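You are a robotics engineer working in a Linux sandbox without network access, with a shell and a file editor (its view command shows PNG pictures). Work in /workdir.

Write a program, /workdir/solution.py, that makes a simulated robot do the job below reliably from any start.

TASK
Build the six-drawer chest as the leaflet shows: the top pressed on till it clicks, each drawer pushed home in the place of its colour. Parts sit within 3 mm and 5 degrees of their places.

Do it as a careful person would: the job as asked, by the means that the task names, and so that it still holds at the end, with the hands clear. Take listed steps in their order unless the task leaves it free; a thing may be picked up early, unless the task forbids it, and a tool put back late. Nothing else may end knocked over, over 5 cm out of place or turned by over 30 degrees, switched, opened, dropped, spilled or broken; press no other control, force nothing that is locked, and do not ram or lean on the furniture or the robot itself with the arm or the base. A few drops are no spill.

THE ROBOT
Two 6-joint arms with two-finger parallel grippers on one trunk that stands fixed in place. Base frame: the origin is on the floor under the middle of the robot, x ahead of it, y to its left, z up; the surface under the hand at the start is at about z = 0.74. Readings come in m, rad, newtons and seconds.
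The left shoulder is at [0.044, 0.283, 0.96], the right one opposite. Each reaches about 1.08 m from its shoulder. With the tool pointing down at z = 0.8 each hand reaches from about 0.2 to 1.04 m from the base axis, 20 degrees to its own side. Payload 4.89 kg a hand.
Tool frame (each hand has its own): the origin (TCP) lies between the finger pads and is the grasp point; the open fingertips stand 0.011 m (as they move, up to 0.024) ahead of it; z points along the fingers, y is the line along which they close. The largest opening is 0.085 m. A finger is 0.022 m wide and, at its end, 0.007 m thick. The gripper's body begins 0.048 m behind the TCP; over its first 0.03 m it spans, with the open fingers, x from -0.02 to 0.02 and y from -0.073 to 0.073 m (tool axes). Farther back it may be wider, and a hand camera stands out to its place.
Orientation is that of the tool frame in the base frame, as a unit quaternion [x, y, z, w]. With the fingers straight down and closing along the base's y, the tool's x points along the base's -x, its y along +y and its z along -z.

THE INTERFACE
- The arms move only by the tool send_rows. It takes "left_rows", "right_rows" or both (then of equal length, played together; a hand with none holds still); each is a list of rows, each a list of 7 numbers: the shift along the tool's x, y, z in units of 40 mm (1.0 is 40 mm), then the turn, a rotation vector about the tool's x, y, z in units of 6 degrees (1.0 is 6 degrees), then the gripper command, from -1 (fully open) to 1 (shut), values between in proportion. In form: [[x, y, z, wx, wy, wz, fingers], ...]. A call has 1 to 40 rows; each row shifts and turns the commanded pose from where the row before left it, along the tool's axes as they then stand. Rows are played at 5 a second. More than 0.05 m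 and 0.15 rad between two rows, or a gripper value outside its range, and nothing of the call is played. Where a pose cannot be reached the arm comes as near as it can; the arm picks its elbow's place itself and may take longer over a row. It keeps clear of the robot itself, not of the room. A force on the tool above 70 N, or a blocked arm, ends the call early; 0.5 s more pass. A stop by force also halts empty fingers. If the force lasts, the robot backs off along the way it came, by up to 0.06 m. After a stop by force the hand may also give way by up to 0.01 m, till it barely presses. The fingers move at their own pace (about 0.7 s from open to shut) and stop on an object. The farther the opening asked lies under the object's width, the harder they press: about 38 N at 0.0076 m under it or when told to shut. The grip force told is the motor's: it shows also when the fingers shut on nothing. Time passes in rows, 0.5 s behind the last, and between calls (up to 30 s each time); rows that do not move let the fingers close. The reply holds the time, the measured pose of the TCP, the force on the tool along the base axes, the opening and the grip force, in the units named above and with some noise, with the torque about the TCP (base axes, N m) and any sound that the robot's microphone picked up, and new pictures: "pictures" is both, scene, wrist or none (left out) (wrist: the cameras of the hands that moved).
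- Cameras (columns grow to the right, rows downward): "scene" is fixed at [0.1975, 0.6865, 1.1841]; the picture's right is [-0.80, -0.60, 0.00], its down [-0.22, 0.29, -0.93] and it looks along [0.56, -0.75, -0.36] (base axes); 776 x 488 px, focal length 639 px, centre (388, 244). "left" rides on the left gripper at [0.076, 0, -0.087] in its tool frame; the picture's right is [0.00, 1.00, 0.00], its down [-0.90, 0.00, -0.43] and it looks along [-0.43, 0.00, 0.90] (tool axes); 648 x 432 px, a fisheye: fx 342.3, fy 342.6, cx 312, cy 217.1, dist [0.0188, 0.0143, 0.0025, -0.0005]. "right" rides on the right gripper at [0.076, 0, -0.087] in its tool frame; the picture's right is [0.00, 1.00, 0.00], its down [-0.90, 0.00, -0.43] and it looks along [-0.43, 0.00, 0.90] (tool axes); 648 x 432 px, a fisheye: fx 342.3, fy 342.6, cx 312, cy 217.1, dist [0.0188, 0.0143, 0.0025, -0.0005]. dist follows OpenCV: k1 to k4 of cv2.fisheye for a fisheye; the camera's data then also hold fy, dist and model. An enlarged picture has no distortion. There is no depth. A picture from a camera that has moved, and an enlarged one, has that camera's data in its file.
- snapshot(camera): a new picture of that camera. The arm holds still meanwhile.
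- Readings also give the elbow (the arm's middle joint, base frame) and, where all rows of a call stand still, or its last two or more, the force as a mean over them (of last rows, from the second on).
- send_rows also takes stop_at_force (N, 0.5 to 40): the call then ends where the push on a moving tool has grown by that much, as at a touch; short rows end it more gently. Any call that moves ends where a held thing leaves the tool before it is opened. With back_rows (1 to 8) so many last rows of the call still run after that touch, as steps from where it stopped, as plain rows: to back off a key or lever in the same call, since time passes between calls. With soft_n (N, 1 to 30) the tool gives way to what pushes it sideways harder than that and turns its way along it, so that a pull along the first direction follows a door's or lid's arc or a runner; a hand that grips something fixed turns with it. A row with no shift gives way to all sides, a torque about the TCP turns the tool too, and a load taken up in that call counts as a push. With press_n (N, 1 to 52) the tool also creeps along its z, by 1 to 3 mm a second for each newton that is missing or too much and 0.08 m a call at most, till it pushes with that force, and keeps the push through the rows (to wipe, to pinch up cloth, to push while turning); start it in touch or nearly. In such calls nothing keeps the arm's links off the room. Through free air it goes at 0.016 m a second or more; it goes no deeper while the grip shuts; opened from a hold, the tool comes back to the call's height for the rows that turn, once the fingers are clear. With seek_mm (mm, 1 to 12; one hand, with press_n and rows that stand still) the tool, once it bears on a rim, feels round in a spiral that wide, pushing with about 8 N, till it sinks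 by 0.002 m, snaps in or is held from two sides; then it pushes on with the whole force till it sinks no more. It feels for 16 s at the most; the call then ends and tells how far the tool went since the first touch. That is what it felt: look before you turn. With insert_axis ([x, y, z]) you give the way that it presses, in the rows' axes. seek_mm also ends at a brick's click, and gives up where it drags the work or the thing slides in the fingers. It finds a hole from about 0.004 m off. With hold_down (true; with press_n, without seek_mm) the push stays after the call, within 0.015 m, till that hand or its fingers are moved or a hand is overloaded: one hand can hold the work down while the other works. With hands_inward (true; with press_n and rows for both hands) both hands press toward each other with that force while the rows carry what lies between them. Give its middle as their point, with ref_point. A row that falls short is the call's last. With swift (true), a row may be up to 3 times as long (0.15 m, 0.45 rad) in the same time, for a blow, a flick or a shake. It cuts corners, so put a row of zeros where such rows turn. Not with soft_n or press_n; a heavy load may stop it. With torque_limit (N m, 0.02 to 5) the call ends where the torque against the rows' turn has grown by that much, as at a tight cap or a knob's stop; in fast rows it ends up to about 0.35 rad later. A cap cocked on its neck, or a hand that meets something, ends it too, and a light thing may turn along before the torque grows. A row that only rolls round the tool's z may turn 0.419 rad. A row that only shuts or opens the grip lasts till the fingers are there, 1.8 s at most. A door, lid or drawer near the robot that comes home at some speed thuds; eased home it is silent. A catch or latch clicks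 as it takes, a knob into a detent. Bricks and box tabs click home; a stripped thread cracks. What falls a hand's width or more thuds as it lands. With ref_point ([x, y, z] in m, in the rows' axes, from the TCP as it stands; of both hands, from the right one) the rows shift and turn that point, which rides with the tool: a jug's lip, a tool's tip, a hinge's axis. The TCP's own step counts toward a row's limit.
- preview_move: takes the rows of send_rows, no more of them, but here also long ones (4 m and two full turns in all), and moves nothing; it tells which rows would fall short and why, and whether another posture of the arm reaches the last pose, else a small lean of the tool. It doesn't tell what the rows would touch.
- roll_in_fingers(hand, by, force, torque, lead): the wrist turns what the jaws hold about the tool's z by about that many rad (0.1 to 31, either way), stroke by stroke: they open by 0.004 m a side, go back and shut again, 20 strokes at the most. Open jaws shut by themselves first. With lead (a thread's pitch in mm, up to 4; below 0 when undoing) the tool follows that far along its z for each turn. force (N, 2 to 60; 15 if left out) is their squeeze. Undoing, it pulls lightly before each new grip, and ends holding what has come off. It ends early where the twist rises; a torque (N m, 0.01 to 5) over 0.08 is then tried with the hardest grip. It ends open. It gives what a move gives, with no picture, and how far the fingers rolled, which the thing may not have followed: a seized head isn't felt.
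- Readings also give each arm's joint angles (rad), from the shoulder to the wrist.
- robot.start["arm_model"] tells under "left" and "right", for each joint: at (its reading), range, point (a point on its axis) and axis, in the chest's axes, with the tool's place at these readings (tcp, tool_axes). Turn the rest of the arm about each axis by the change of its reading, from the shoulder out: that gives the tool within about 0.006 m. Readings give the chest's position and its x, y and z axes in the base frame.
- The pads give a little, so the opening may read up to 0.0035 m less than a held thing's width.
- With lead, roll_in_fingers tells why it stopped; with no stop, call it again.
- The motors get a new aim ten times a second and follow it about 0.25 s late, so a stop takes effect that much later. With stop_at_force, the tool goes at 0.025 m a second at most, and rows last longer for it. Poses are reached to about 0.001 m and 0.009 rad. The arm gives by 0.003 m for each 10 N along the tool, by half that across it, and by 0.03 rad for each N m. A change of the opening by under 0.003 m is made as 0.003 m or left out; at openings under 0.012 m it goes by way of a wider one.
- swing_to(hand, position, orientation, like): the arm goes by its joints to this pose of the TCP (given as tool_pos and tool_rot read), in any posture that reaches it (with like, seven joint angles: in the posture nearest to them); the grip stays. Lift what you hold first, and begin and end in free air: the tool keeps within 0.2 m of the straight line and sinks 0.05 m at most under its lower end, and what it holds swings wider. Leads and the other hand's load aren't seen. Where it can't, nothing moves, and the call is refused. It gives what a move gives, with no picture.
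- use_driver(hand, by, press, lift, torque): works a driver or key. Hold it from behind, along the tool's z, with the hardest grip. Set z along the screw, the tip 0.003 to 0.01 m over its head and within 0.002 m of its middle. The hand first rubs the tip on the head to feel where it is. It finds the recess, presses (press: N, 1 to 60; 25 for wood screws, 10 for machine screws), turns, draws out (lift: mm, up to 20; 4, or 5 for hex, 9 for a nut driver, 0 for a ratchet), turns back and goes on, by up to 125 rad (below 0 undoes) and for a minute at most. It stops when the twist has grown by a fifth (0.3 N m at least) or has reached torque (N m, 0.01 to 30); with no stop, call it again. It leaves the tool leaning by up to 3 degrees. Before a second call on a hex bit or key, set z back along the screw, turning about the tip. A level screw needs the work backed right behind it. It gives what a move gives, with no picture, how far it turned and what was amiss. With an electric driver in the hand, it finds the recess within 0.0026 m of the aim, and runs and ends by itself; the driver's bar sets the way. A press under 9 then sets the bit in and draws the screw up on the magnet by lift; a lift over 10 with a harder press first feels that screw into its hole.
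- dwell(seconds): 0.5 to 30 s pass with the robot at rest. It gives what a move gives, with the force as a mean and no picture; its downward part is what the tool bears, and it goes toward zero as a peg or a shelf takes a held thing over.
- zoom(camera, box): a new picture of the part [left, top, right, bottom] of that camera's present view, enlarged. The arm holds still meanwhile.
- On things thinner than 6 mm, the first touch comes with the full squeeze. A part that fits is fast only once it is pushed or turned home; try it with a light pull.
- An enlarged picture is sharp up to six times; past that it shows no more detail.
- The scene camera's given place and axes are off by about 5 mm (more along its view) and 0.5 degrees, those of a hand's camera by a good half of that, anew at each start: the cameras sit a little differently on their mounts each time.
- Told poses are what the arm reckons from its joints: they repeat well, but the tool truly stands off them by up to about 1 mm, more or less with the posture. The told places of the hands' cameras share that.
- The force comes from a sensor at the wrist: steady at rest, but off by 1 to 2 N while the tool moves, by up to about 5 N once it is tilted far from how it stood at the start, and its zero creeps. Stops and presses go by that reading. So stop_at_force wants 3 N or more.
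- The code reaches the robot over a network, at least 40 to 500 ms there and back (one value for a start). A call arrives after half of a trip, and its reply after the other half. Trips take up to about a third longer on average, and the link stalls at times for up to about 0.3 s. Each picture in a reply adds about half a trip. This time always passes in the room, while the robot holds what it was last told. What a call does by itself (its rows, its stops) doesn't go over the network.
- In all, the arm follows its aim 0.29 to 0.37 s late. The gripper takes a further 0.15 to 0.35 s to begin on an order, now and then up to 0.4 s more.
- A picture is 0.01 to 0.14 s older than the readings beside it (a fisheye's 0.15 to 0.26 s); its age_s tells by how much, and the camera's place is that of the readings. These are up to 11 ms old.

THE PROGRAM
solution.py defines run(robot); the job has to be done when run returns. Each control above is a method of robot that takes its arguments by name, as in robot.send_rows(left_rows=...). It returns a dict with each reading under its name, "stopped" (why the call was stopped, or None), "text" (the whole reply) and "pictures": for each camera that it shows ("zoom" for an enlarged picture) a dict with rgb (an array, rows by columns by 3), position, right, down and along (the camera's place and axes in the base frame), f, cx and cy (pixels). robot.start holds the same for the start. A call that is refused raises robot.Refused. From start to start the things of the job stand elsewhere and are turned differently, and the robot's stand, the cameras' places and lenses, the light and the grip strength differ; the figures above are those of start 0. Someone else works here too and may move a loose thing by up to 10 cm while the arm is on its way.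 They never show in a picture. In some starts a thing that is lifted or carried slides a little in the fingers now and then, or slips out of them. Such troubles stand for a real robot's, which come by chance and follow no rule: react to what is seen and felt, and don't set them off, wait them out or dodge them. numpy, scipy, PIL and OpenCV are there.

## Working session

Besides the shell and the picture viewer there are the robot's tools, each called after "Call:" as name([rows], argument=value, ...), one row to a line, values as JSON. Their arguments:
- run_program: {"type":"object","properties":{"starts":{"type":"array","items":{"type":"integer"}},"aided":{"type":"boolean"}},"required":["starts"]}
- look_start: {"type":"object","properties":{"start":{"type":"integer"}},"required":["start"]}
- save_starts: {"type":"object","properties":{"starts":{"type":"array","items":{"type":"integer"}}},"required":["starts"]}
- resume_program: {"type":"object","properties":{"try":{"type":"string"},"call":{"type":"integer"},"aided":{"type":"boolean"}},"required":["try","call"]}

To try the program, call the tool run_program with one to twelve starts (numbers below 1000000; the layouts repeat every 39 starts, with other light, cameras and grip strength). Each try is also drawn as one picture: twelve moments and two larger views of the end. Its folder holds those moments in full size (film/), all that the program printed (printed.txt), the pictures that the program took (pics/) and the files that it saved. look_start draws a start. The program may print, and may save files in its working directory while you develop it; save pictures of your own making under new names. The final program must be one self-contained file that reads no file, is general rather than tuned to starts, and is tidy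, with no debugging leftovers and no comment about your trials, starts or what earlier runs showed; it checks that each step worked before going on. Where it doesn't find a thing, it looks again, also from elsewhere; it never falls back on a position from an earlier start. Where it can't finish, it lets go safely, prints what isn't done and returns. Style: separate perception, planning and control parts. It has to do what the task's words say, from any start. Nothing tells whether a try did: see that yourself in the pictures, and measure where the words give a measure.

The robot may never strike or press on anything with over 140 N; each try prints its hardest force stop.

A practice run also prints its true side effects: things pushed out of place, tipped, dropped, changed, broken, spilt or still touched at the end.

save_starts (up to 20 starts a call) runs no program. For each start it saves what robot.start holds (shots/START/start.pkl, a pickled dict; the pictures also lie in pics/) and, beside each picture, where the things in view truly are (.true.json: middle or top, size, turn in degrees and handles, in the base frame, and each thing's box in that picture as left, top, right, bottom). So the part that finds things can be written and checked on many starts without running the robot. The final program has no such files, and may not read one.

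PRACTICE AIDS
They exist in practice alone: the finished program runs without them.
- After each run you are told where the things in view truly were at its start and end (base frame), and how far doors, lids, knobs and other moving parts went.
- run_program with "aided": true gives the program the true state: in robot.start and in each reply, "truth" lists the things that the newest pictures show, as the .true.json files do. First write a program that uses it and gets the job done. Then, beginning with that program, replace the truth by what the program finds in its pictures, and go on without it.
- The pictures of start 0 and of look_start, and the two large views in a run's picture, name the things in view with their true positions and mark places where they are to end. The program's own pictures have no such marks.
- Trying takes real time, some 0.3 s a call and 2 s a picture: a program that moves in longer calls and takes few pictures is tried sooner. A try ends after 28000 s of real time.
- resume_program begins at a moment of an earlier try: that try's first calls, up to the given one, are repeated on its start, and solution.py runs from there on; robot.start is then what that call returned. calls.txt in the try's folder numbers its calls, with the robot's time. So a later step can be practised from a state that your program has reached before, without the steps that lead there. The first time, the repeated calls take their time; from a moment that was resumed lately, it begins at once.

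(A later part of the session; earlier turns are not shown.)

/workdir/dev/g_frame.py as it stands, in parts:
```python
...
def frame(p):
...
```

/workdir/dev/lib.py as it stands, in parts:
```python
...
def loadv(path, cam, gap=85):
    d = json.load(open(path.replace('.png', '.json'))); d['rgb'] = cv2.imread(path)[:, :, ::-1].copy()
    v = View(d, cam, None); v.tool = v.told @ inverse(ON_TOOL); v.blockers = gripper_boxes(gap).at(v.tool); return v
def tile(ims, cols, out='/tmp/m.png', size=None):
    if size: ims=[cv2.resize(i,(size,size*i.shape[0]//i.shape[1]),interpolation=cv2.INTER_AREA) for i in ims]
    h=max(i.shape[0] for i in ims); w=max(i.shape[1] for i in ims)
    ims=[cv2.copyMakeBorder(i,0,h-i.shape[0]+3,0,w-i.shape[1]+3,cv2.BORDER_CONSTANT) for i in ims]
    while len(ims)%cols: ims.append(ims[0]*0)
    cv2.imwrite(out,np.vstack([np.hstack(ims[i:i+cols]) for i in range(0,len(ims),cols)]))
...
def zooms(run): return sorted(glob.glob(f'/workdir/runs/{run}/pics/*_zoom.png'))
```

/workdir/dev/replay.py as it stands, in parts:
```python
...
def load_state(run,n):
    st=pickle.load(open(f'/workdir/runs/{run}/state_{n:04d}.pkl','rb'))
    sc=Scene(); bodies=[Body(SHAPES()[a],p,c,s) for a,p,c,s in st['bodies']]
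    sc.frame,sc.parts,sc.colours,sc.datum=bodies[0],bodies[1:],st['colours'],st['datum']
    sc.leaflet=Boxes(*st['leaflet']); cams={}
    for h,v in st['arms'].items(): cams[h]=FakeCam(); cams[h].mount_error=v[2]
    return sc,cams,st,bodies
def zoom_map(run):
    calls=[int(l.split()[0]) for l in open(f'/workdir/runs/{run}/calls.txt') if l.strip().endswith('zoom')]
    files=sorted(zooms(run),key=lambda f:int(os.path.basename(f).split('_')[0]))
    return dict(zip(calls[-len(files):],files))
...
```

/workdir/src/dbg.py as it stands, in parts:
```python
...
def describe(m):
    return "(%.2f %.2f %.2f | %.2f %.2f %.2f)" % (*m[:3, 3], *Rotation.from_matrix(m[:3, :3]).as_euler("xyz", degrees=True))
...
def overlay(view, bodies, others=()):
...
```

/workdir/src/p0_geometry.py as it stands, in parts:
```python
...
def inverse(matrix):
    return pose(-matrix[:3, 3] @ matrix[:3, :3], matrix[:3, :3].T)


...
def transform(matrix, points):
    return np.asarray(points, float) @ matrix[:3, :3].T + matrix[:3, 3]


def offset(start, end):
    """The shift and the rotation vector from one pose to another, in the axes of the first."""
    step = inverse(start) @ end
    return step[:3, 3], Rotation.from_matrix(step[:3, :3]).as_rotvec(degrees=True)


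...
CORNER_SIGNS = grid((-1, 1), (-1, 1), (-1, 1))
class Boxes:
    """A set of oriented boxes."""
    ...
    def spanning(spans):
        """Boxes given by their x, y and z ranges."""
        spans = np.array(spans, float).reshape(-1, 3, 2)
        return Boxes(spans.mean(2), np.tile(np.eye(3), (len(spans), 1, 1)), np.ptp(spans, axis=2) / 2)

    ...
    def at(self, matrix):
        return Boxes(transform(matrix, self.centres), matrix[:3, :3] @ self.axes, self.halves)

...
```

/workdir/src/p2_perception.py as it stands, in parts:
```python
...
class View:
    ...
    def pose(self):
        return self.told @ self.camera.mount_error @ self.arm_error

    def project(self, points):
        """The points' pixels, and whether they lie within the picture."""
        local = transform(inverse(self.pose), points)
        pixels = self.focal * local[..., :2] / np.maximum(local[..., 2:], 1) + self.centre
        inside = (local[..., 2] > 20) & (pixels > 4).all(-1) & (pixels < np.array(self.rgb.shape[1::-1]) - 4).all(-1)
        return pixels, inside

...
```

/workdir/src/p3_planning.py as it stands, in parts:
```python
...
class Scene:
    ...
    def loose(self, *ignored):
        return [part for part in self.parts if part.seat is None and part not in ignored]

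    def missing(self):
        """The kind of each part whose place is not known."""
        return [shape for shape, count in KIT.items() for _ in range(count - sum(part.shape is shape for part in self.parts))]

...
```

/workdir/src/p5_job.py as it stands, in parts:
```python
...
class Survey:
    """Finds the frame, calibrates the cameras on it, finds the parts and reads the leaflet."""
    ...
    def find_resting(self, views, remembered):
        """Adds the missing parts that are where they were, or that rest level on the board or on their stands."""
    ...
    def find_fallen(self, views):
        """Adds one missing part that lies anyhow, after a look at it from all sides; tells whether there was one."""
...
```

```bash
cd /workdir; ls dev runs; cat dev/build.py dev/t_plan.py dev/fake.py dev/plan_all.sh dev/replay.py dev/x_drop.py dev/edit.py dev/lg.sh
```

```text
dev:
base.py
build.py
e1.py
e2.py
e3.py
e4.py
e5.py
edit.py
fake.py
g_frame.py
g_parts.py
g_parts2.py
geofit.py
kin.py
lg.sh
lib.py
mont.py
plan_all.sh
replay.py
solution_v15.py
src_v15
t_corner.py
t_fallen.py
t_fallen2.py
t_first.py
t_plan.py
t_search.py
t_seat.py
tools.py
x_carry.py
x_drop.py
x_room.py

runs:
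002_start0
003_start0
004_start0
005_start0
006_start0
007_start0
007_start1
007_start3
007_start5
008_start0
008_start1
008_start11
008_start19
009_start0
010_start0
011_start0
011_start1
011_start16
012_start1
013_start1
014_start0
014_start1
014_start2
014_start3
014_start4
014_start5
015_start1
015_start10
015_start11
015_start12
015_start13
015_start3
015_start4
015_start5
015_start6
015_start7
015_start8
015_start9
016_start1
016_start10
016_start11
016_start2
016_start3
016_start4
016_start9
017_start0
017_start12
017_start13
017_start14
017_start15
017_start16
017_start5
017_start6
017_start7
017_start8
"""build.py [final] [state=PATH] [extra=FILE]: assembles solution.py from src/"""
import sys, glob, base64, re
args = dict(a.split('=') if '=' in a else (a, 1) for a in sys.argv[1:])
text = '\n\n'.join(open(f).read().rstrip('\n') + '\n' for f in sorted(glob.glob('/workdir/src/p[0-9]_*.py')))
if 'final' in args:
    text = ''.join(l for l in text.splitlines(True) if not l.rstrip().endswith('# DBG'))
else:
    text += '\n\n' + open('/workdir/src/dbg.py').read()
    if 'state' in args:
        text += '\nSTATE = _pickle.loads(_b64.b64decode(%r))\n' % base64.b64encode(open(args['state'], 'rb').read())
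    if 'v' in args: text += '\nVERBOSE[0] = True\n'
    if 'stop' in args: text += '\nSTOP_AT_TROUBLE = True\n'
    if 'extra' in args: text += '\n' + open(args['extra']).read()
compile(text, 'solution.py', 'exec')
open('/workdir/solution.py', 'w').write(text); print(len(text.splitlines()), 'lines')
"""dry run of the build on true scenes, with a kinematic robot and no pictures"""
exec(open('/workdir/dev/fake.py').read())
import traceback
def debug_reply(*a): pass
def debug_draw(*a): pass
def checkpoint(*a): pass
LOG=[]; STOP_AT_TROUBLE=True
def debug_print(*a): LOG.append(' '.join(map(str,a)))
Handler.still_there=lambda s,a,p: True
Handler.measure=lambda s,*a,**k: True
def so(s,arm,part,step):
    out=0 if part.shape is BACK else float(offset(s.at(step.seat),part.pose)[0]@step.outward)
    s.cell.go_to_view(arm,part.centre+np.array((-45,0,0))*np.abs(step.outward[0]),260,-20*arm.side,20)
    part.seat=step.seat@pose(out*step.outward*(out>2)); s.scene.move_frame(s.scene.frame.pose); return out
Builder.standing_out=so
Arm.press=lambda s,*a,**k: setattr(s,"clicks",s.clicks+1)
def grasp(self,part,grip):
    self.command=1-2*grip.width/FULL_OPENING; self.set_opening(grip.width); self.grip=grip; self.taken_from=part.pose; self.hold(part)
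Arm.grasp=grasp
_md=Handler.move_drawer
def md(s,*a):
    p=_md(s,*a); NOTE.append('moved(%.0f,%.0f)'%tuple((p.centre-s.scene.frame.pose[:3,3])[:2])); return p
Handler.move_drawer=md
_dt=detour
def detour(*a,**k):
    r=_dt(*a,**k); NOTE.append('detour%s'%(r and len(r))); return r
def dry(start, change=None):
    global NOTE
    t=time.time(); r=FakeRobot(start); b=Builder(r); cell=b.cell; sc=true_scene(start); NOTE=[]
    if sc.frame is None: sc.frame=Body(FRAME,pose(np.mean([p.pose[:3,3] for p in sc.parts if p.shape is UPRIGHT],0)-(34,222,0)))
    sc.colours=[['yellow','blue'],['blue','red'],['red','yellow']]; sc.surveyed=True; sc.datum=sc.frame.pose
    sc.leaflet=Boxes.spanning([((-25,200),(-190,190),(-50,220))]).at(sc.frame.pose@shift(200,-245,26))
    sc.stands=Boxes.joined([Boxes.spanning([span]).at(part.pose) for part in sc.parts for span in STANDS.get(part.shape, ())])
    if change: change(sc)
    cell.scene=b.scene=b.handler.scene=sc
    try:
        for step in leaflet_steps(sc.colours):
            LOG.clear(); b.carry_out(step)
        b.inspect(leaflet_steps(sc.colours)); b.stand_down()
        print(start,len(sc.parts),'ok',round(r.t),'s',round(time.time()-t),NOTE,flush=True); return True
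    except Trouble as e:
        print(start,len(sc.parts),'FAIL',step.title,e,NOTE,[l for l in LOG if 'ease' in l][:3],flush=True)
if __name__=='__main__' and 'NO_MAIN' not in globals():
    for start in map(int,sys.argv[1:] or range(20)): dry(start)
"""a kinematic stand-in for the robot, for checking plans offline"""
exec(open('/workdir/dev/lib.py').read())
class FakeRobot:
    class Refused(Exception): pass
    def __init__(s, start):
        s.start=pickle.load(open(f'/workdir/shots/{start}/start.pkl','rb')); s.n=0; s.t=0; s.last=s.start
        s.T={h:pose(1000*np.array(s.start[h+'_tool_pos']),Rotation.from_quat(s.start[h+'_tool_rot']).as_matrix()) for h in('left','right')}; s.g={'left':-1,'right':-1}
    def snapshot(s,camera): return s.start
    def send_rows(s,pictures=None,**k):
        s.n+=1
        for h in s.T:
            for r in k.get(h+'_rows',[]):
                assert np.linalg.norm(r[:3])*40<=50 and np.linalg.norm(r[3:6])*6<=8.59, r
                s.T[h]=s.T[h]@pose(np.array(r[:3])*40)@turn(*np.array(r[3:6])*6); s.g[h]=r[6]; s.t+=.2
        s.t+=.7; o=dict(stopped=None,text='time:',time=s.t)
        for h,T in s.T.items(): o.update({h+'_tool_pos':T[:3,3]/1000,h+'_tool_rot':Rotation.from_matrix(T[:3,:3]).as_quat(),h+'_ft_force':[0,0,0],h+'_ft_torque':[0,0,0],h+'_finger_gap':.0426*(1-s.g[h])})
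        return o
def true_scene(start):
    th={}
    for t in json.load(open(f'/workdir/shots/{start}/pics/000_scene.true.json'))['things']: th[tuple(t['centre'])]=t
    for c in('left','right'):
        for t in json.load(open(f'/workdir/shots/{start}/pics/000_{c}.true.json'))['things']: th[tuple(t['centre'])]=t
    sc=Scene()
    for t in th.values():
        n=t['name']; x,y,_=np.array(t['centre'])*1000; yaw=t['yaw']
        T=shift(x,y,752)@turn(z=yaw+90)
        if 'frame' in n: sc.frame=Body(FRAME,T)
        elif 'upright' in n: sc.parts.append(Body(UPRIGHT,T))
        elif 'back' in n: sc.parts.append(Body(BACK,T@turn(z=-90)))
        elif 'shelf' in n: sc.parts.append(Body(SHELF,T@shift(-57,0,12)))
        elif 'top' in n: sc.parts.append(Body(TOP,T))
        elif 'drawer' in n: sc.parts.append(Body(DRAWER,T@shift(-47,0,0),n.split()[1]))
    return sc
cd /workdir; (python3 dev/t_plan.py 0 1 2 3 4 5 6 7 8 9 > /tmp/a.txt 2>&1 & python3 dev/t_plan.py 10 11 12 13 14 15 16 17 18 19 > /tmp/b.txt 2>&1; wait); cat /tmp/a.txt /tmp/b.txt | cut -c1-260
"""offline replay of the fits of a (non-resumed) run"""
exec(open('/workdir/dev/lib.py').read())
import re, os
def load_state(run,n):
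    st=pickle.load(open(f'/workdir/runs/{run}/state_{n:04d}.pkl','rb'))
    sc=Scene(); bodies=[Body(SHAPES()[a],p,c,s) for a,p,c,s in st['bodies']]
    sc.frame,sc.parts,sc.colours,sc.datum=bodies[0],bodies[1:],st['colours'],st['datum']
    sc.leaflet=Boxes(*st['leaflet']); cams={}
    for h,v in st['arms'].items(): cams[h]=FakeCam(); cams[h].mount_error=v[2]
    return sc,cams,st,bodies
def zoom_map(run):
    calls=[int(l.split()[0]) for l in open(f'/workdir/runs/{run}/calls.txt') if l.strip().endswith('zoom')]
    files=sorted(zooms(run),key=lambda f:int(os.path.basename(f).split('_')[0]))
    return dict(zip(calls[-len(files):],files))
def events(run):
    """(kind, name, step title, [(call, hand, gap)], previous checkpoint, next 'placed' checkpoint, line)"""
    lines=open(f'/workdir/runs/{run}/log.txt').read().split('\n'); out=[]; n=0; gap={}; hand=None; title=None; prev=None
    zs=zoom_map(run)
    for i,l in enumerate(lines):
        m=re.search(r'#(\d+) t=\d+ (\w+) .* gap ([\d.]+)',l)
        if m: n=int(m[1]); hand=m[2]; gap[hand]=float(m[3]); continue
        m=re.search(r'CHECKPOINT call (\d+)',l)
        if m: prev=int(m[1])
        m=re.search(r'STEP (the .*) (\w+)$',l)
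        if m: title=m[1]
        m=re.search(r'\]   (seat|gauge|still there) ([a-z ]+) [\d.]+',l)
        if m:
            calls=[]
            while n+1 in zs and (not calls or m[1]=='gauge'): n+=1; calls.append(n)
            nxt=next((int(re.search(r'call (\d+)',k)[1]) for k in lines[i:] if 'CHECKPOINT' in k and 'placed' in k),None)
            out.append(dict(kind=m[1],name=m[2],title=title,calls=calls,gap=dict(gap),hand=hand,prev=prev,next=nxt,line=l))
    return out
def views_of(run,e,cams,holder=None):
    zs=zoom_map(run); first=holder or e['hand']; hands=[first,'left' if first=='right' else 'right']
    vs=[loadv(zs[c],cams[h],e['gap'].get(h,85)) for c,h in zip(e['calls'],hands)]
    B=Boxes.joined(v.blockers for v in vs)
    for v in vs: v.blockers=B
    return vs
def held_by(st): return next(h for h,v in st['arms'].items() if v[3] is not None)
def drop_on_way(cell, arm, goal, rng):
    corners = cell.route(arm, goal); poses = arm._path(corners, 30, 6, 1); k = int(rng.integers(2, len(poses) - 1))
    tools = [arm.aim, *poses][:k + 4][:41]
    steps = np.array([np.concatenate(offset(*p)) for p in zip(tools, tools[1:])]) / (40, 40, 40, 6, 6, 6)
    opened = float(np.clip(1 - 2 * (arm.grip.width + 14) / FULL_OPENING, -1, 1))
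    part, arm.held = arm.held, None
    arm._send([[*s, 1.0 if i < k - 2 else opened] for i, s in enumerate(steps.tolist())], tools[-1]); arm.command = opened
    cell.scene.parts.remove(part)
    debug_print("DROPPED", part.name, k, len(poses), describe(inverse(cell.scene.frame.pose) @ tools[min(k + 1, len(tools) - 1)] @ arm.in_hand))
    arm.move(shift(z=40) @ arm.aim)
def run(robot):
    rng = np.random.default_rng(int(robot.start["pictures"]["scene"]["rgb"].sum()))
    robot = debug_robot(robot); b = Builder(robot); cell, sc, h = b.cell, b.scene, b.handler
    b.survey.run(); checkpoint(cell, "surveyed")
    steps = leaflet_steps(sc.colours)
    for i in (13, 4, 5, 2, 3, 14, 1):
        step = steps[i]
        try:
            if step.shape is BACK:
                arm = b.fetch(step, BACK_GRIPS[:1], places=[]); goal = arm.from_own_side(shift(sc.frame.pose[0, 3] - 150, 0, sc.board_height + 150) @ turn(z=90))
            elif step.shape is UPRIGHT:
                arm = b.fetch_upright(step); goal = b.at(step.seat) @ shift(z=138)
            elif step.shape is TOP:
                arm = b.fetch_top(step); goal = b.at(step.seat) @ shift(z=24)
            elif step.shape is SHELF:
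                arm = b.needed(b.fetch(step, [shelf_grip(35)], places=[])); goal = b.at(step.seat) @ shift(-134, 0, 50)
            else:
                arm = b.needed(b.fetch(step, [drawer_grip(18, 0, 25, 68)], [p for p in sc.loose() if p.shape is DRAWER], places=[])); goal = b.at(step.seat) @ shift(-138, 0, 20)
            drop_on_way(cell, arm, arm.tool_for(goal), rng)
        except Trouble as t:
            debug_print("TROUBLE", t)
            if isinstance(t, Lost): sc.parts.remove(t.part)
            for arm in cell.arms.values():
                if arm.held: p = arm.held; arm.let_go(70); sc.parts.remove(p)
    b.stand_down(); checkpoint(cell, "dropped"); sc.surveyed = False
    for yaw, x in ((0, -80), (35, -40), (-35, -120), (0, -180)):
        for y in (-380, -220, -40, 180, 340):
            middle = transform(sc.frame.pose, (x, y, 20)); arm = cell.nearer_arm(middle); cell.park(cell.other(arm))
            cell.view_region(arm, middle, (170, 170), yaw)
    b.stand_down()
def sub(path, old, new, count=1):
    path='/workdir/src/'+path if not path.startswith('/') else path
    s=open(path).read(); assert s.count(old)>=1, (path, old[:80]); open(path,'w').write(s.replace(old,new,count))
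def between(path, first, last, new):
    path='/workdir/src/'+path if not path.startswith('/') else path
    s=open(path).read(); a=s.index(first); b=s.index(last,a) if last else len(s); open(path,'w').write(s[:a]+new+s[b:])
# lg.sh RUN [from-pattern]: the log without the calls
grep -v "^\[ *[0-9]*\]     #\|CHECKPOINT\|eases\|candidate\|part in frame\|leaflet cluster\|settled\|marks\|^\[ *[0-9]*\] found\|fits \[[0-9.]*\]" /workdir/runs/$1/log.txt | sed 's/ frame (.*//; s/^\[ *[0-9]*\] //' | cut -c1-150
```

```bash
cd /workdir; ls runs/017_start6 | head -50; ls runs/017_start6/film; cat dev/t_corner.py; cat dev/lib.py; for s in 0 5 6 7 8 12 13 14 15 16; do echo == $s; grep -h "DROPPED\|TROUBLE" runs/017_start$s/log.txt | cut -c1-110; done | head -100
```

```text
calls.txt
d001_there_blue_drawer.jpg
d002_gauge_blue_drawer.jpg
d003_there_top.jpg
d004_gauge_top.jpg
d005_there_shelf.jpg
d006_gauge_shelf.jpg
d007_there_upright.jpg
d008_gauge_upright.jpg
d009_there_back_sheet.jpg
d010_gauge_back_sheet.jpg
d011_there_yellow_drawer.jpg
d012_gauge_yellow_drawer.jpg
d013_there_upright.jpg
d014_gauge_upright.jpg
film
film.png
log.txt
pics
printed.txt
solution.py
state_0041.pkl
state_0116.pkl
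00_0s.png
01_20s.png
02_43s.png
03_56s.png
04_90s.png
05_113s.png
06_138s.png
07_164s.png
08_195s.png
09_219s.png
10_261s.png
11_298s.png
exec(open('/workdir/dev/replay.py').read())
def unit(v): return v/(np.linalg.norm(v,axis=-1,keepdims=True)+1e-9)
def picture_corners(view):
    det=cv2.createLineSegmentDetector()
    tones=np.uint8(np.clip(view.tones(0.6)-70,0,255))
    segs=np.concatenate([det.detect(np.ascontiguousarray(tones[...,c]))[0].reshape(-1,2,2) for c in (0,2)])+0.5
    segs=segs[np.linalg.norm(segs[:,1]-segs[:,0],axis=1)>18]
    segs=np.concatenate([segs,segs[:,::-1]])
    along=unit(segs[:,1]-segs[:,0])
    turning=along[:,None,0]*along[None,:,1]-along[:,None,1]*along[None,:,0]
    a,b=np.nonzero((np.linalg.norm(segs[:,None,0]-segs[None,:,0],axis=2)<13)&(turning>0.3))
    rays=np.concatenate([(segs-view.centre)/view.focal,np.ones((len(segs),2,1))],2)@view.pose[:3,:3].T
    planes=unit(np.cross(rays[:,0],rays[:,1]))
    c=unit(np.cross(planes[a],planes[b]))
    c*=np.sign(c@view.pose[:3,2])[:,None]
    return c,np.stack([planes[a],planes[b]],1)
def space_corners(views,low,high):
    found=[]; pc={v:picture_corners(v) for v in views}
    for A,B in itertools.permutations(views,2):
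        (ra,pa),(rb,pb)=pc[A],pc[B]; base=B.pose[:3,3]-A.pose[:3,3]
        if not 40<np.linalg.norm(base)<450: continue
        i,j=np.nonzero(np.abs(unit(np.cross(ra,base))@rb.T)<0.004)
        ra,pa,rb,pb=ra[i],pa[i],rb[j],pb[j]
        n=np.cross(ra,rb); depth=(np.cross(base,rb)*n).sum(1)/((n*n).sum(1)+1e-9)
        p=A.pose[:3,3]+depth[:,None]*ra
        crossed=np.cross(pa,pb); cond=np.linalg.norm(crossed,axis=2); k=cond.argmax(1); r=np.arange(len(k))
        d1=unit(crossed[r,k]); d2=unit(np.cross(d1,pa[r,1-k]))
        d=np.where((k==0)[:,None,None],np.stack([d1,d2],1),np.stack([d2,d1],1))
        d*=np.sign((np.cross(ra[:,None],d)*pa).sum(2))[...,None]
        ok=(p>low).all(1)&(p<high).all(1)&(cond.max(1)>0.1)&((unit(np.cross(rb[:,None],d))*pb).sum(2)>np.cos(np.radians(3))).all(1)
        T=np.tile(np.eye(4),(ok.sum(),1,1)); T[:,:3,3]=p[ok]; T[:,:3,:2]=d[ok].swapaxes(1,2); T[:,:3,2]=np.cross(d[ok,0],d[ok,1]); found.append(T)
    return np.concatenate(found),pc
def get(s,n=20):
    run=f'017_start{s}'; k=max(int(f[-8:-4]) for f in glob.glob(f'/workdir/runs/{run}/state_*.pkl'))
    sc,cams,st,bodies=load_state(run,k); z=zooms(run)[-20:]; views=[]
    for f,(x,y) in zip(z,itertools.product((-80,-40,-120,-180),(-380,-220,-40,180,340))):
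        views.append(loadv(f,cams['left' if sc.frame.pose[1,3]+y>0 else 'right']))
    return sc,views[:n]
if __name__=='__main__':
    sc,views=get(int(sys.argv[1]),int(sys.argv[2])); t=time.time(); f=sc.frame.pose[:3,3]
    C,pc=space_corners(views,f+(-350,-650,-16),f+(330,650,260)); print(len(C),[len(c[0]) for c in pc.values()],time.time()-t)
    ims=[]
    for v in views[:6]:
        im=((v.rgb[:,:,::-1]/255.)**0.8*255).astype(np.uint8).copy()
        px,ins=v.project(placed(np.array([(15,0,0),(0,0,0),(0,15,0)]),C))
        for q in px[ins.all(1)]: cv2.polylines(im,[np.int32(q*16)],False,(0,255,0),1,cv2.LINE_AA,4)
        ims.append(im)
    tile(ims,3)
"""offline access to the program's parts"""
import glob, json, sys, pickle, time
for _f in sorted(glob.glob('/workdir/src/p[0-9]_*.py'))+['/workdir/src/dbg.py']:
    exec(compile(open(_f).read(), _f, 'exec'))
np.set_printoptions(precision=2, suppress=True, linewidth=160)
class FakeCam:
    def __init__(s, c=None):
        s.mount_error = np.eye(4) if c is None else pose(np.array(c[:3])*1000) @ turn(*np.degrees(c[3:]))
ON_TOOL = pose((76,0,-87), Rotation.from_matrix(np.array([[0,1,0],[-.9026,0,-.4305],[-.4305,0,.9026]]).T).as_matrix())
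def loadv(path, cam, gap=85):
    d = json.load(open(path.replace('.png', '.json'))); d['rgb'] = cv2.imread(path)[:, :, ::-1].copy()
    v = View(d, cam, None); v.tool = v.told @ inverse(ON_TOOL); v.blockers = gripper_boxes(gap).at(v.tool); return v
def tile(ims, cols, out='/tmp/m.png', size=None):
    if size: ims=[cv2.resize(i,(size,size*i.shape[0]//i.shape[1]),interpolation=cv2.INTER_AREA) for i in ims]
    h=max(i.shape[0] for i in ims); w=max(i.shape[1] for i in ims)
    ims=[cv2.copyMakeBorder(i,0,h-i.shape[0]+3,0,w-i.shape[1]+3,cv2.BORDER_CONSTANT) for i in ims]
    while len(ims)%cols: ims.append(ims[0]*0)
    cv2.imwrite(out,np.vstack([np.hstack(ims[i:i+cols]) for i in range(0,len(ims),cols)]))
def debug_print(*a): print(*a)
def zooms(run): return sorted(glob.glob(f'/workdir/runs/{run}/pics/*_zoom.png'))
== 0
[ 188] DROPPED red drawer 6 15 (-191.42 -136.63 85.45 | -0.12 0.07 0.06)
[ 216] DROPPED top 6 15 (-103.09 0.35 175.52 | 0.04 -0.15 0.01)
[ 246] DROPPED shelf 7 14 (-196.21 148.53 87.25 | -0.08 -0.03 0.04)
[ 274] DROPPED upright 9 17 (11.82 147.77 173.87 | -0.01 0.02 -0.01)
[ 306] DROPPED back sheet 29 35 (-145.12 83.10 172.93 | -0.81 1.67 -86.76)
[ 327] TROUBLE the fingers met something on their way down to the blue drawer
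[ 338] TROUBLE the upright is no longer where it was
== 5
[ 201] DROPPED yellow drawer 21 23 (-199.35 32.90 112.00 | -0.00 0.00 0.00)
[ 236] DROPPED top 7 15 (-77.35 -0.02 175.40 | 0.05 -0.00 0.05)
[ 263] DROPPED shelf 2 14 (-198.82 293.42 74.26 | 0.25 -0.00 -0.33)
[ 288] DROPPED upright 4 17 (33.44 284.11 173.66 | -0.18 1.48 -0.27)
[ 312] DROPPED back sheet 5 35 (5.21 348.17 173.44 | -0.27 1.77 -3.38)
[ 337] DROPPED blue drawer 5 7 (-199.35 -32.90 112.00 | 0.00 0.00 0.00)
[ 366] DROPPED upright 7 17 (20.09 138.92 174.43 | -0.12 0.19 -0.04)
== 6
[ 204] DROPPED blue drawer 26 103 (-32.60 -144.79 289.95 | -2.87 14.45 50.60)
[ 232] DROPPED top 4 15 (-154.09 -0.55 176.54 | -0.26 0.05 0.11)
[ 259] DROPPED shelf 5 14 (-196.37 206.68 82.78 | -0.10 -0.06 0.12)
[ 287] DROPPED upright 8 17 (16.84 174.90 175.60 | 0.09 -0.15 0.11)
[ 315] DROPPED back sheet 15 35 (-66.50 226.31 168.70 | 0.01 12.09 -37.50)
[ 345] DROPPED yellow drawer 12 20 (-181.05 -55.68 175.16 | 0.01 -0.01 0.24)
[ 375] DROPPED upright 15 17 (-1.50 0.00 148.00 | 0.00 0.00 0.00)
== 7
[ 191] DROPPED blue drawer 7 26 (-47.68 -282.87 174.40 | 0.13 0.19 -16.60)
[ 223] DROPPED top 11 15 (-0.00 0.00 175.01 | 0.00 0.00 -0.00)
[ 253] DROPPED shelf 6 14 (-196.87 177.42 84.93 | -0.18 0.10 0.12)
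[ 277] DROPPED upright 5 17 (29.24 256.78 173.98 | 0.01 -0.12 -0.00)
[ 305] DROPPED back sheet 19 35 (-92.19 203.89 167.33 | -1.41 12.76 -52.44)
[ 333] DROPPED yellow drawer 2 21 (-13.59 -241.95 144.29 | 0.04 -0.20 -0.10)
[ 363] DROPPED upright 15 17 (-1.50 0.00 148.00 | -0.00 0.00 0.00)
== 8
[ 188] DROPPED yellow drawer 9 23 (-90.94 -128.11 174.78 | -0.09 -0.10 0.18)
[ 220] DROPPED top 10 15 (-0.00 -0.00 176.38 | 0.00 -0.00 0.00)
[ 249] DROPPED shelf 3 14 (-197.93 264.34 76.77 | -0.21 -0.09 0.19)
[ 272] DROPPED upright 8 17 (17.24 174.97 174.11 | 0.00 -0.12 0.12)
[ 298] DROPPED back sheet 14 35 (-60.00 239.16 167.86 | 0.98 12.23 -33.82)
[ 325] DROPPED blue drawer 2 7 (-193.35 -79.82 89.01 | -0.01 -0.09 0.22)
[ 352] DROPPED upright 7 17 (19.68 138.86 174.55 | 0.04 -0.01 0.14)
== 12
[ 199] DROPPED red drawer 10 17 (-189.70 -79.13 96.70 | -0.02 0.21 4.81)
[ 234] DROPPED top 10 15 (-0.00 0.00 175.73 | -0.00 0.00 -0.00)
[ 265] DROPPED shelf 12 14 (-194.35 32.90 98.00 | -0.00 0.00 -0.00)
[ 294] DROPPED upright 15 17 (-1.50 65.80 148.00 | -0.00 0.00 0.00)
[ 319] DROPPED back sheet 8 35 (-20.09 327.59 171.43 | 1.46 6.19 -12.98)
[ 350] DROPPED yellow drawer 14 22 (-182.73 -54.42 175.05 | 0.01 0.01 -0.33)
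[ 382] DROPPED upright 12 17 (-1.50 0.00 174.08 | -0.00 0.00 0.00)
== 13
[ 191] DROPPED blue drawer 3 103 (71.17 -384.32 160.63 | 0.48 0.82 93.83)
[ 220] DROPPED top 7 15 (-78.02 -0.05 178.42 | -0.08 0.36 -0.05)
[ 251] DROPPED shelf 11 14 (-194.35 32.90 98.00 | -0.00 0.00 0.00)
[ 274] DROPPED upright 5 17 (29.80 256.49 174.51 | -0.15 0.06 0.06)
[ 298] DROPPED back sheet 22 35 (-108.71 135.10 168.47 | -2.40 10.85 -63.30)
[ 330] DROPPED red drawer 18 22 (-199.35 -32.90 132.97 | 0.00 -0.00 -0.00)
[ 358] DROPPED upright 5 17 (29.55 194.44 174.61 | -0.14 -0.02 -0.04)
== 14
[ 221] DROPPED blue drawer 23 35 (-149.16 -66.41 176.12 | -1.94 5.60 20.73)
[ 252] DROPPED top 4 15 (-155.12 -0.73 174.93 | -0.08 0.16 0.09)
[ 277] TROUBLE the shelf slipped out of the left hand
[ 305] DROPPED upright 12 17 (-1.50 65.80 174.16 | 0.00 0.00 -0.00)
[ 339] DROPPED back sheet 27 35 (-134.68 109.02 171.63 | -1.98 4.85 -80.39)
[ 372] DROPPED yellow drawer 12 21 (-162.16 -74.71 174.79 | 0.01 -0.00 0.00)
[ 401] DROPPED upright 14 17 (-1.50 -0.00 148.00 | -0.00 0.00 0.00)
== 15
[ 204] DROPPED blue drawer 14 25 (-146.40 -72.07 174.94 | 0.03 0.00 0.05)
[ 249] DROPPED top 50 52 (-36.37 -6.52 215.18 | -9.46 8.14 -27.46)
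[ 280] DROPPED shelf 2 14 (-197.94 293.02 73.75 | -0.22 0.09 0.02)
[ 306] DROPPED upright 2 17 (33.84 284.01 144.78 | 0.23 0.82 0.26)
[ 342] DROPPED back sheet 30 35 (-149.99 20.51 175.21 | -0.00 0.00 -90.04)
[ 364] TROUBLE the fingers met something on their way down to the red drawer
[ 390] DROPPED upright 4 17 (33.62 221.72 173.22 | -0.07 0.81 0.13)
== 16
[ 209] DROPPED red drawer 26 32 (-199.35 32.90 173.82 | 0.00 0.00 0.00)
[ 236] TROUBLE the fingers met something on their way down to the top
[ 267] DROPPED shelf 4 14 (-197.03 235.21 79.33 | -0.16 -0.03 0.08)
[ 292] DROPPED upright 5 17 (29.73 257.03 173.71 | 0.22 0.68 0.02)
[ 326] DROPPED back sheet 31 35 (-150.01 169.89 174.24 | 0.00 0.00 -90.00)
[ 359] DROPPED yellow drawer 7 10 (-199.35 -32.90 112.00 | -0.00 -0.00 0.00)
[ 386] DROPPED upright 8 17 (15.53 110.84 173.60 | -0.05 0.57 -0.02)
```

```bash
cd /workdir; cat > dev/t_fallen3.py <<'EOF'
"""the survey's search on the saved views of the drop scenes; saves the scenes found"""
exec(open('/workdir/dev/replay.py').read())
def get(s,n=20):
    run=f'017_start{s}'; k=max(int(f[-8:-4]) for f in glob.glob(f'/workdir/runs/{run}/state_*.pkl'))
    sc,cams,st,bodies=load_state(run,k); z=zooms(run)[-20:]; views=[]
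    for f,(x,y) in zip(z,itertools.product((-80,-40,-120,-180),(-380,-220,-40,180,340))):
        views.append(loadv(f,cams['left' if sc.frame.pose[1,3]+y>0 else 'right']))
    return sc,views[:n]
LOG=[]
def debug_print(*a): LOG.append(' '.join(map(str,a)))
def debug_draw(*a): pass
class C: pass
for s in map(int,sys.argv[1:]):
    t=time.time(); sc,views=get(s); cell=C(); cell.scene=sc; cell.arms={'l':0}
    cell.views_around=lambda arm,mid,pts,n: [v for v in views if v.project(mid[None])[1][0]]
    sv=Survey(cell); remembered,sc.parts=sc.loose(),[]
    first=load_state(f'017_start{s}',min(int(f[-8:-4]) for f in glob.glob(f'/workdir/runs/017_start{s}/state_*.pkl')))[0]
    remembered=first.loose()
    sv.find_resting(views[:5],remembered); sv.find_resting(views[5:10],remembered); level=list(sc.parts); out=[]
    while sc.missing() and sv.find_fallen(list(views)):
        sv.find_resting(views[:5],remembered)
    print(s,'missing',[m.name for m in sc.missing()],round(time.time()-t),'s',flush=True)
    for p in sc.parts:
        if not any(q.shape is p.shape and np.linalg.norm(offset(q.pose,p.pose)[0])<6 for q in remembered):
            print('   ',p.name,'level' if p in level else 'fallen',describe(inverse(sc.frame.pose)@p.pose))
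    pickle.dump(dict(frame=sc.frame.pose,parts=[(p.shape.name,p.pose,p.colour) for p in sc.parts],homes=[(p.shape.name,p.pose,p.colour) for p in remembered],leaflet=(sc.leaflet.centres,sc.leaflet.axes,sc.leaflet.halves)),open(f'/workdir/dev/fallen_{s}.pkl','wb'))
    open(f'/tmp/fallen_{s}.log','w').write('\n'.join(LOG)); LOG.clear()
    tile([overlay(v,sc.parts,[sc.frame]) for v in (views[2],views[3],views[4],views[7],views[8],views[9])],3,f'/tmp/fallen_{s}.png')
EOF
(OMP_NUM_THREADS=1 python3 dev/t_fallen3.py 0 5 6 7 8 > /tmp/a.txt 2>&1 & OMP_NUM_THREADS=1 python3 dev/t_fallen3.py 12 13 14 15 16 > /tmp/b.txt 2>&1; wait); cat /tmp/a.txt /tmp/b.txt
```

```text
Still running in the background as job /tmp/bash_jobs.1000/bb12bfe9a84b (pid 6165).
```

```bash
cat /tmp/a.txt /tmp/b.txt
```

```text
0 missing ['shelf', 'shelf', 'shelf'] 530 s
12 missing ['drawer', 'drawer'] 527 s
```

View /tmp/fallen_0.png

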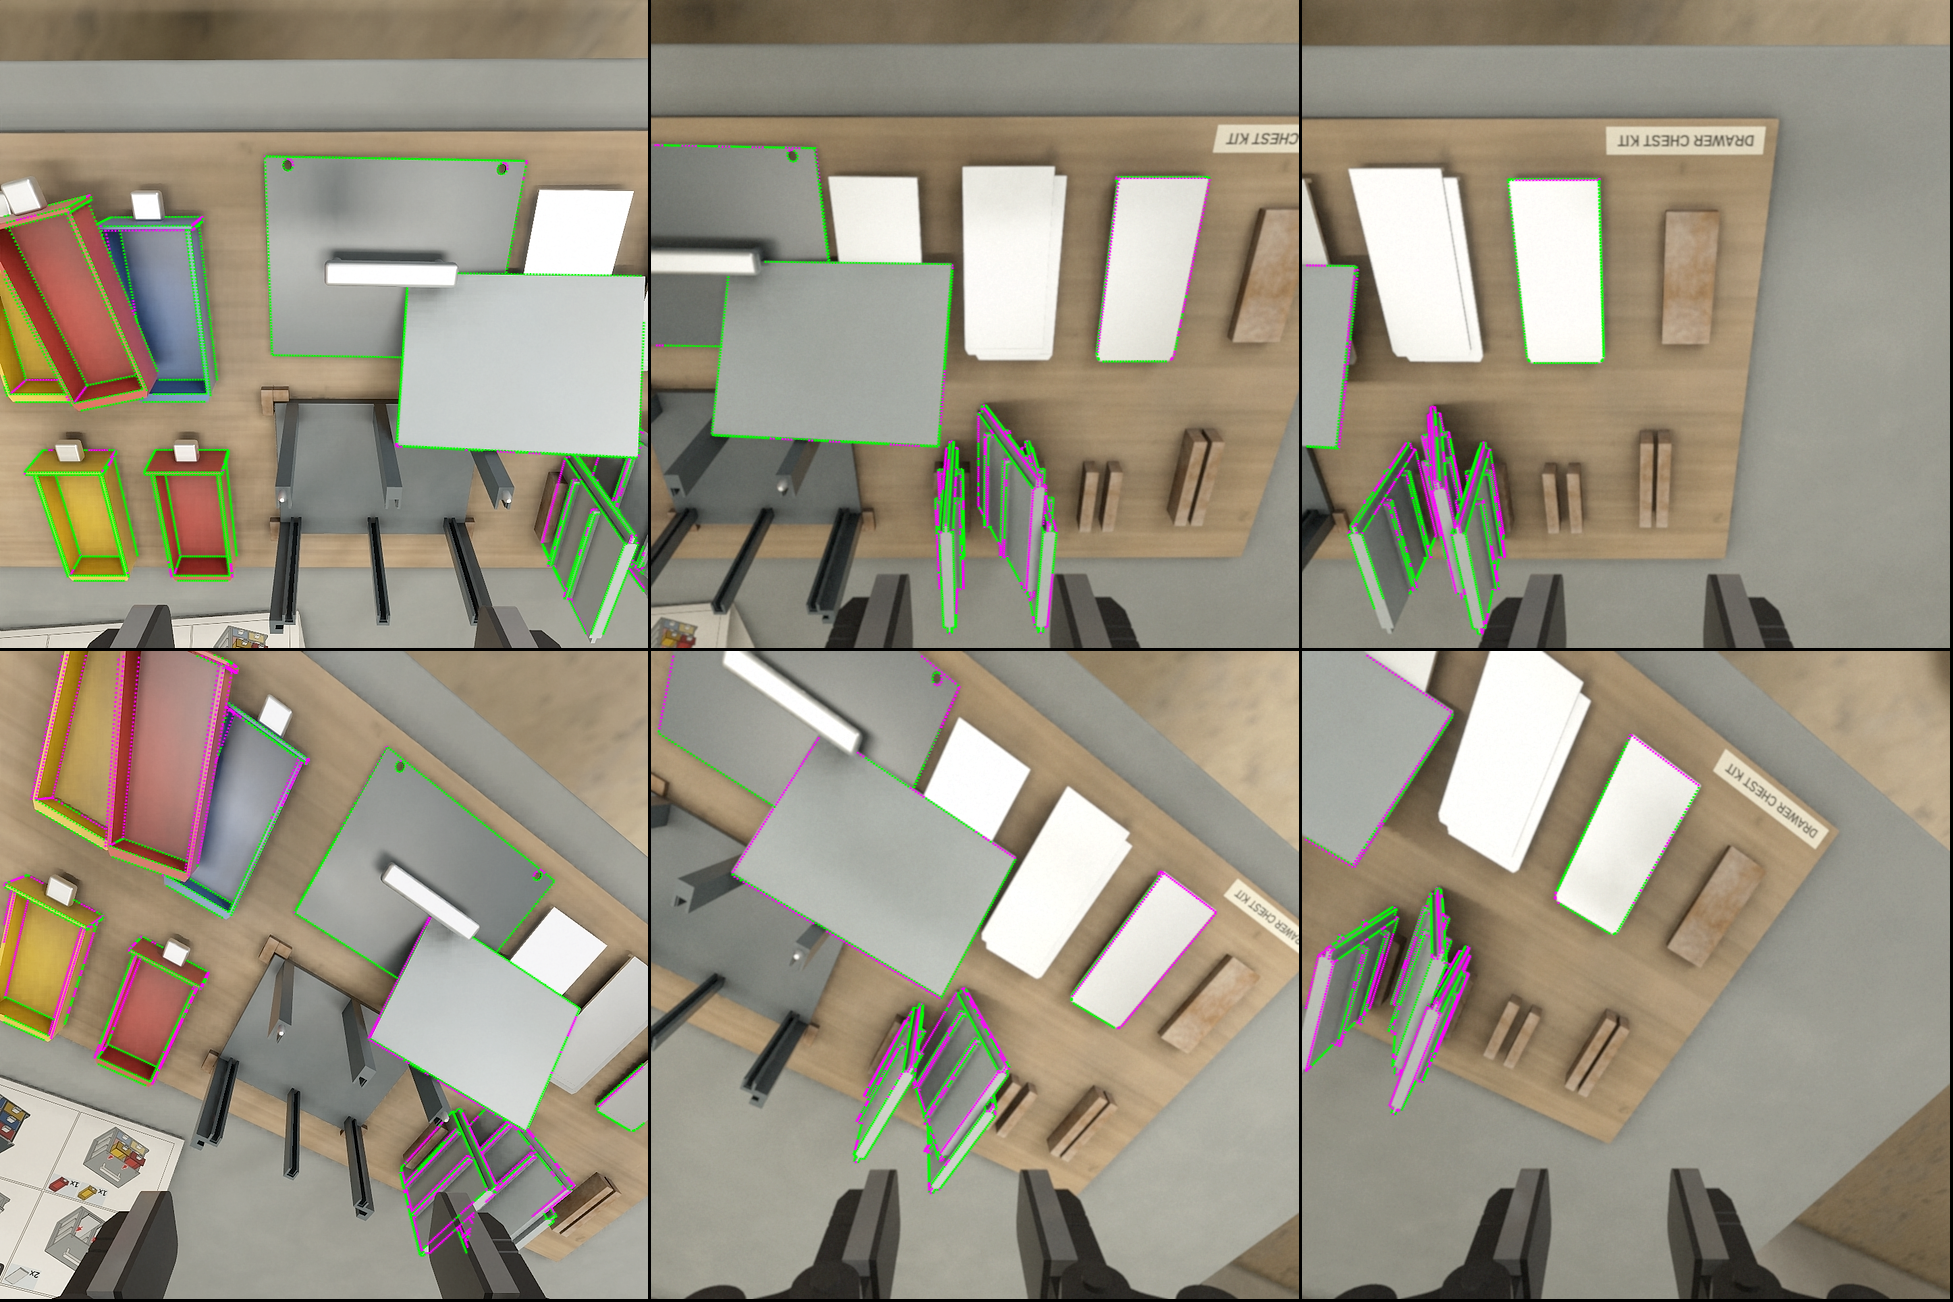

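```bash
cat /tmp/a.txt /tmp/b.txt; grep -v "candidate\|marks\|way up" /tmp/fallen_0.log | cut -c1-140 | head -60
```

```text
0 missing ['shelf', 'shelf', 'shelf'] 530 s
12 missing ['drawer', 'drawer'] 527 s
found [('yellow drawer', '(-14.51 -241.95 0.95 | -0.00 -0.00 0.02)'), ('blue drawer', '(-217.85 -427.59 1.11 | -0.00 -0.00 5.74)'), ('red dr
found [('upright', '(34.28 159.66 -0.70 | 0.02 -0.12 -0.09)')]
found []
found []
found []
found []
found []
found [('shelf', '(-201.48 293.97 12.09 | -0.00 -0.00 -0.00)')]
found []
found []
found []
found []
found []
found []
found []
found []
found []
found []
  fallen? drawer (621.90 -275.79 789.00 | 0.73 3.30 11.60) 0.96 True
  fallen? drawer (597.83 -497.85 751.97 | 0.29 -0.45 5.75) 0.91 False
  fallen? drawer (802.42 -312.62 751.27 | 0.13 -0.30 0.04) 0.96 False
  fallen? drawer (597.85 -497.83 751.98 | 0.28 -0.47 5.74) 0.9 False
  fallen? drawer (802.55 -220.52 751.48 | 0.16 -0.14 -0.17) 0.92 False
  fallen? drawer (621.91 -275.79 788.98 | 0.73 3.29 11.60) 0.96 True
  fallen? upright (819.34 114.50 751.76 | 16.85 0.09 179.91) 0.68 True
  fallen? upright (820.02 127.12 792.79 | 17.92 1.60 179.62) 0.39 True
  fallen? upright (822.02 119.08 752.07 | -14.13 -1.51 -0.34) 0.51 True
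  fallen? upright (851.43 150.33 751.65 | 3.38 0.54 -179.99) 0.57 True
  fallen? upright (822.27 114.85 747.66 | 17.35 -1.54 -179.53) 0.53 True
  fallen? upright (850.57 89.32 869.23 | -179.95 -0.23 179.94) 0.6 False
  fallen? back sheet (754.66 10.66 839.33 | -129.69 -7.54 90.65) 0.88 True
  fallen? back sheet (729.96 176.07 760.68 | -89.83 2.11 89.69) 0.72 False
  fallen? back sheet (754.67 10.66 839.31 | -129.69 -7.55 90.65) 0.88 True
  fallen? back sheet (729.88 176.14 761.13 | -89.73 1.90 89.68) 0.71 False
  fallen? back sheet (728.13 176.77 769.12 | -88.63 -2.34 89.45) 0.59 True
  fallen? back sheet (848.40 107.69 753.07 | 22.59 -2.74 -179.48) 0.46 True
  fallen? top (710.88 11.82 794.40 | 167.29 41.83 173.20) 0.61 False
  fallen? top (713.33 12.49 791.55 | -13.51 41.73 173.06) 0.61 False
  fallen? top (709.62 11.32 796.79 | 168.45 42.53 173.35) 0.59 False
  fallen? top (1019.03 -197.95 839.38 | -121.93 23.38 -54.40) 0.63 True
  fallen? top (660.34 -69.43 755.24 | -179.79 -0.01 -1.12) 0.74 True
  fallen? top (710.16 11.64 795.71 | 167.72 42.10 173.24) 0.61 False
  fallen? shelf (615.48 224.03 762.64 | 0.10 -0.78 -0.17) 0.94 False
  fallen? shelf (729.47 224.14 762.71 | -179.19 -1.21 179.87) 0.8 True
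  fallen? shelf (612.48 224.14 763.95 | -178.87 0.17 -0.09) 0.82 False
  fallen? shelf (729.34 223.66 768.20 | -179.78 1.52 179.80) 0.74 False
  fallen? shelf (608.74 129.33 770.10 | -176.25 -1.05 0.08) 0.61 True
  fallen? shelf (617.54 225.72 754.95 | 14.12 0.01 -0.14) 0.68 True
fallen red drawer 0.96 (-194.14 -205.80 37.30 | 0.73 3.30 11.71) 13
found [('yellow drawer', '(-183.46 -241.94 0.41 | -0.00 -0.00 -0.05)'), ('blue drawer', '(-183.70 -150.31 0.72 | -0.00 -0.00 0.21)')]
found []
found []
found []
found []
found []
found []
found []
found []
  fallen? upright (819.35 114.50 751.73 | 16.85 0.09 179.91) 0.68 True
  fallen? upright (820.08 127.12 792.80 | 17.92 1.69 179.61) 0.38 True
```

```bash
cd /workdir; cat > /tmp/b1.py <<'EOF'
exec(open('/workdir/dev/replay.py').read())
ims=[]
def draw(im,v,B,col):
    for c,A,h in zip(B.centres,B.axes,B.halves):
        P=c+(CORNER_SIGNS*h)@A.T
        for i,j in itertools.combinations(range(8),2):
            if (CORNER_SIGNS[i]!=CORNER_SIGNS[j]).sum()==1:
                q=P[i]+np.linspace(0,1,30)[:,None]*(P[j]-P[i]); px,_=v.project(q); d=transform(inverse(v.pose),q)[:,2]>30
                if d.sum()>1: cv2.polylines(im,[np.int32(np.clip(px[d],-5000,5000))],False,col,1,cv2.LINE_AA)
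for s in (1,3,7,9,11,13):
    run=f'015_start{s}'; k=min(int(f[-8:-4]) for f in glob.glob(f'/workdir/runs/{run}/state_*.pkl'))
    sc,cams,st,bodies=load_state(run,k); zm=zoom_map(run); z=[zm[c] for c in sorted(zm) if c<=k][-5:]
    print(s,sc.frame.pose[:3,3].round(),(sc.leaflet.centres[0]-(87.5,0,85)-sc.frame.pose[:3,3]).round())
    for f,y in ((z[0],-380),(z[4],340)):
        v=loadv(f,cams['left' if sc.frame.pose[1,3]+y>0 else 'right']); im=v.rgb[:,:,::-1].copy()
        draw(im,v,Boxes.spanning([((-231,109),(-430,430),(-12,0))]).at(sc.frame.pose),(0,255,0)); draw(im,v,sc.leaflet,(0,0,255)); ims.append(im)
tile(ims,4,size=480)
EOF
python3 /tmp/b1.py
```

```text
1 [ 866. -120.  753.] [ 218. -231.   24.]
3 [867. -20. 753.] [ 207. -204.   24.]
7 [866. -70. 753.] [ 206. -239.   24.]
9 [866. -20. 753.] [ 176. -220.   24.]
11 [ 816. -120.  753.] [ 223. -187.   24.]
13 [817. -20. 753.] [ 224. -207.   24.]
```

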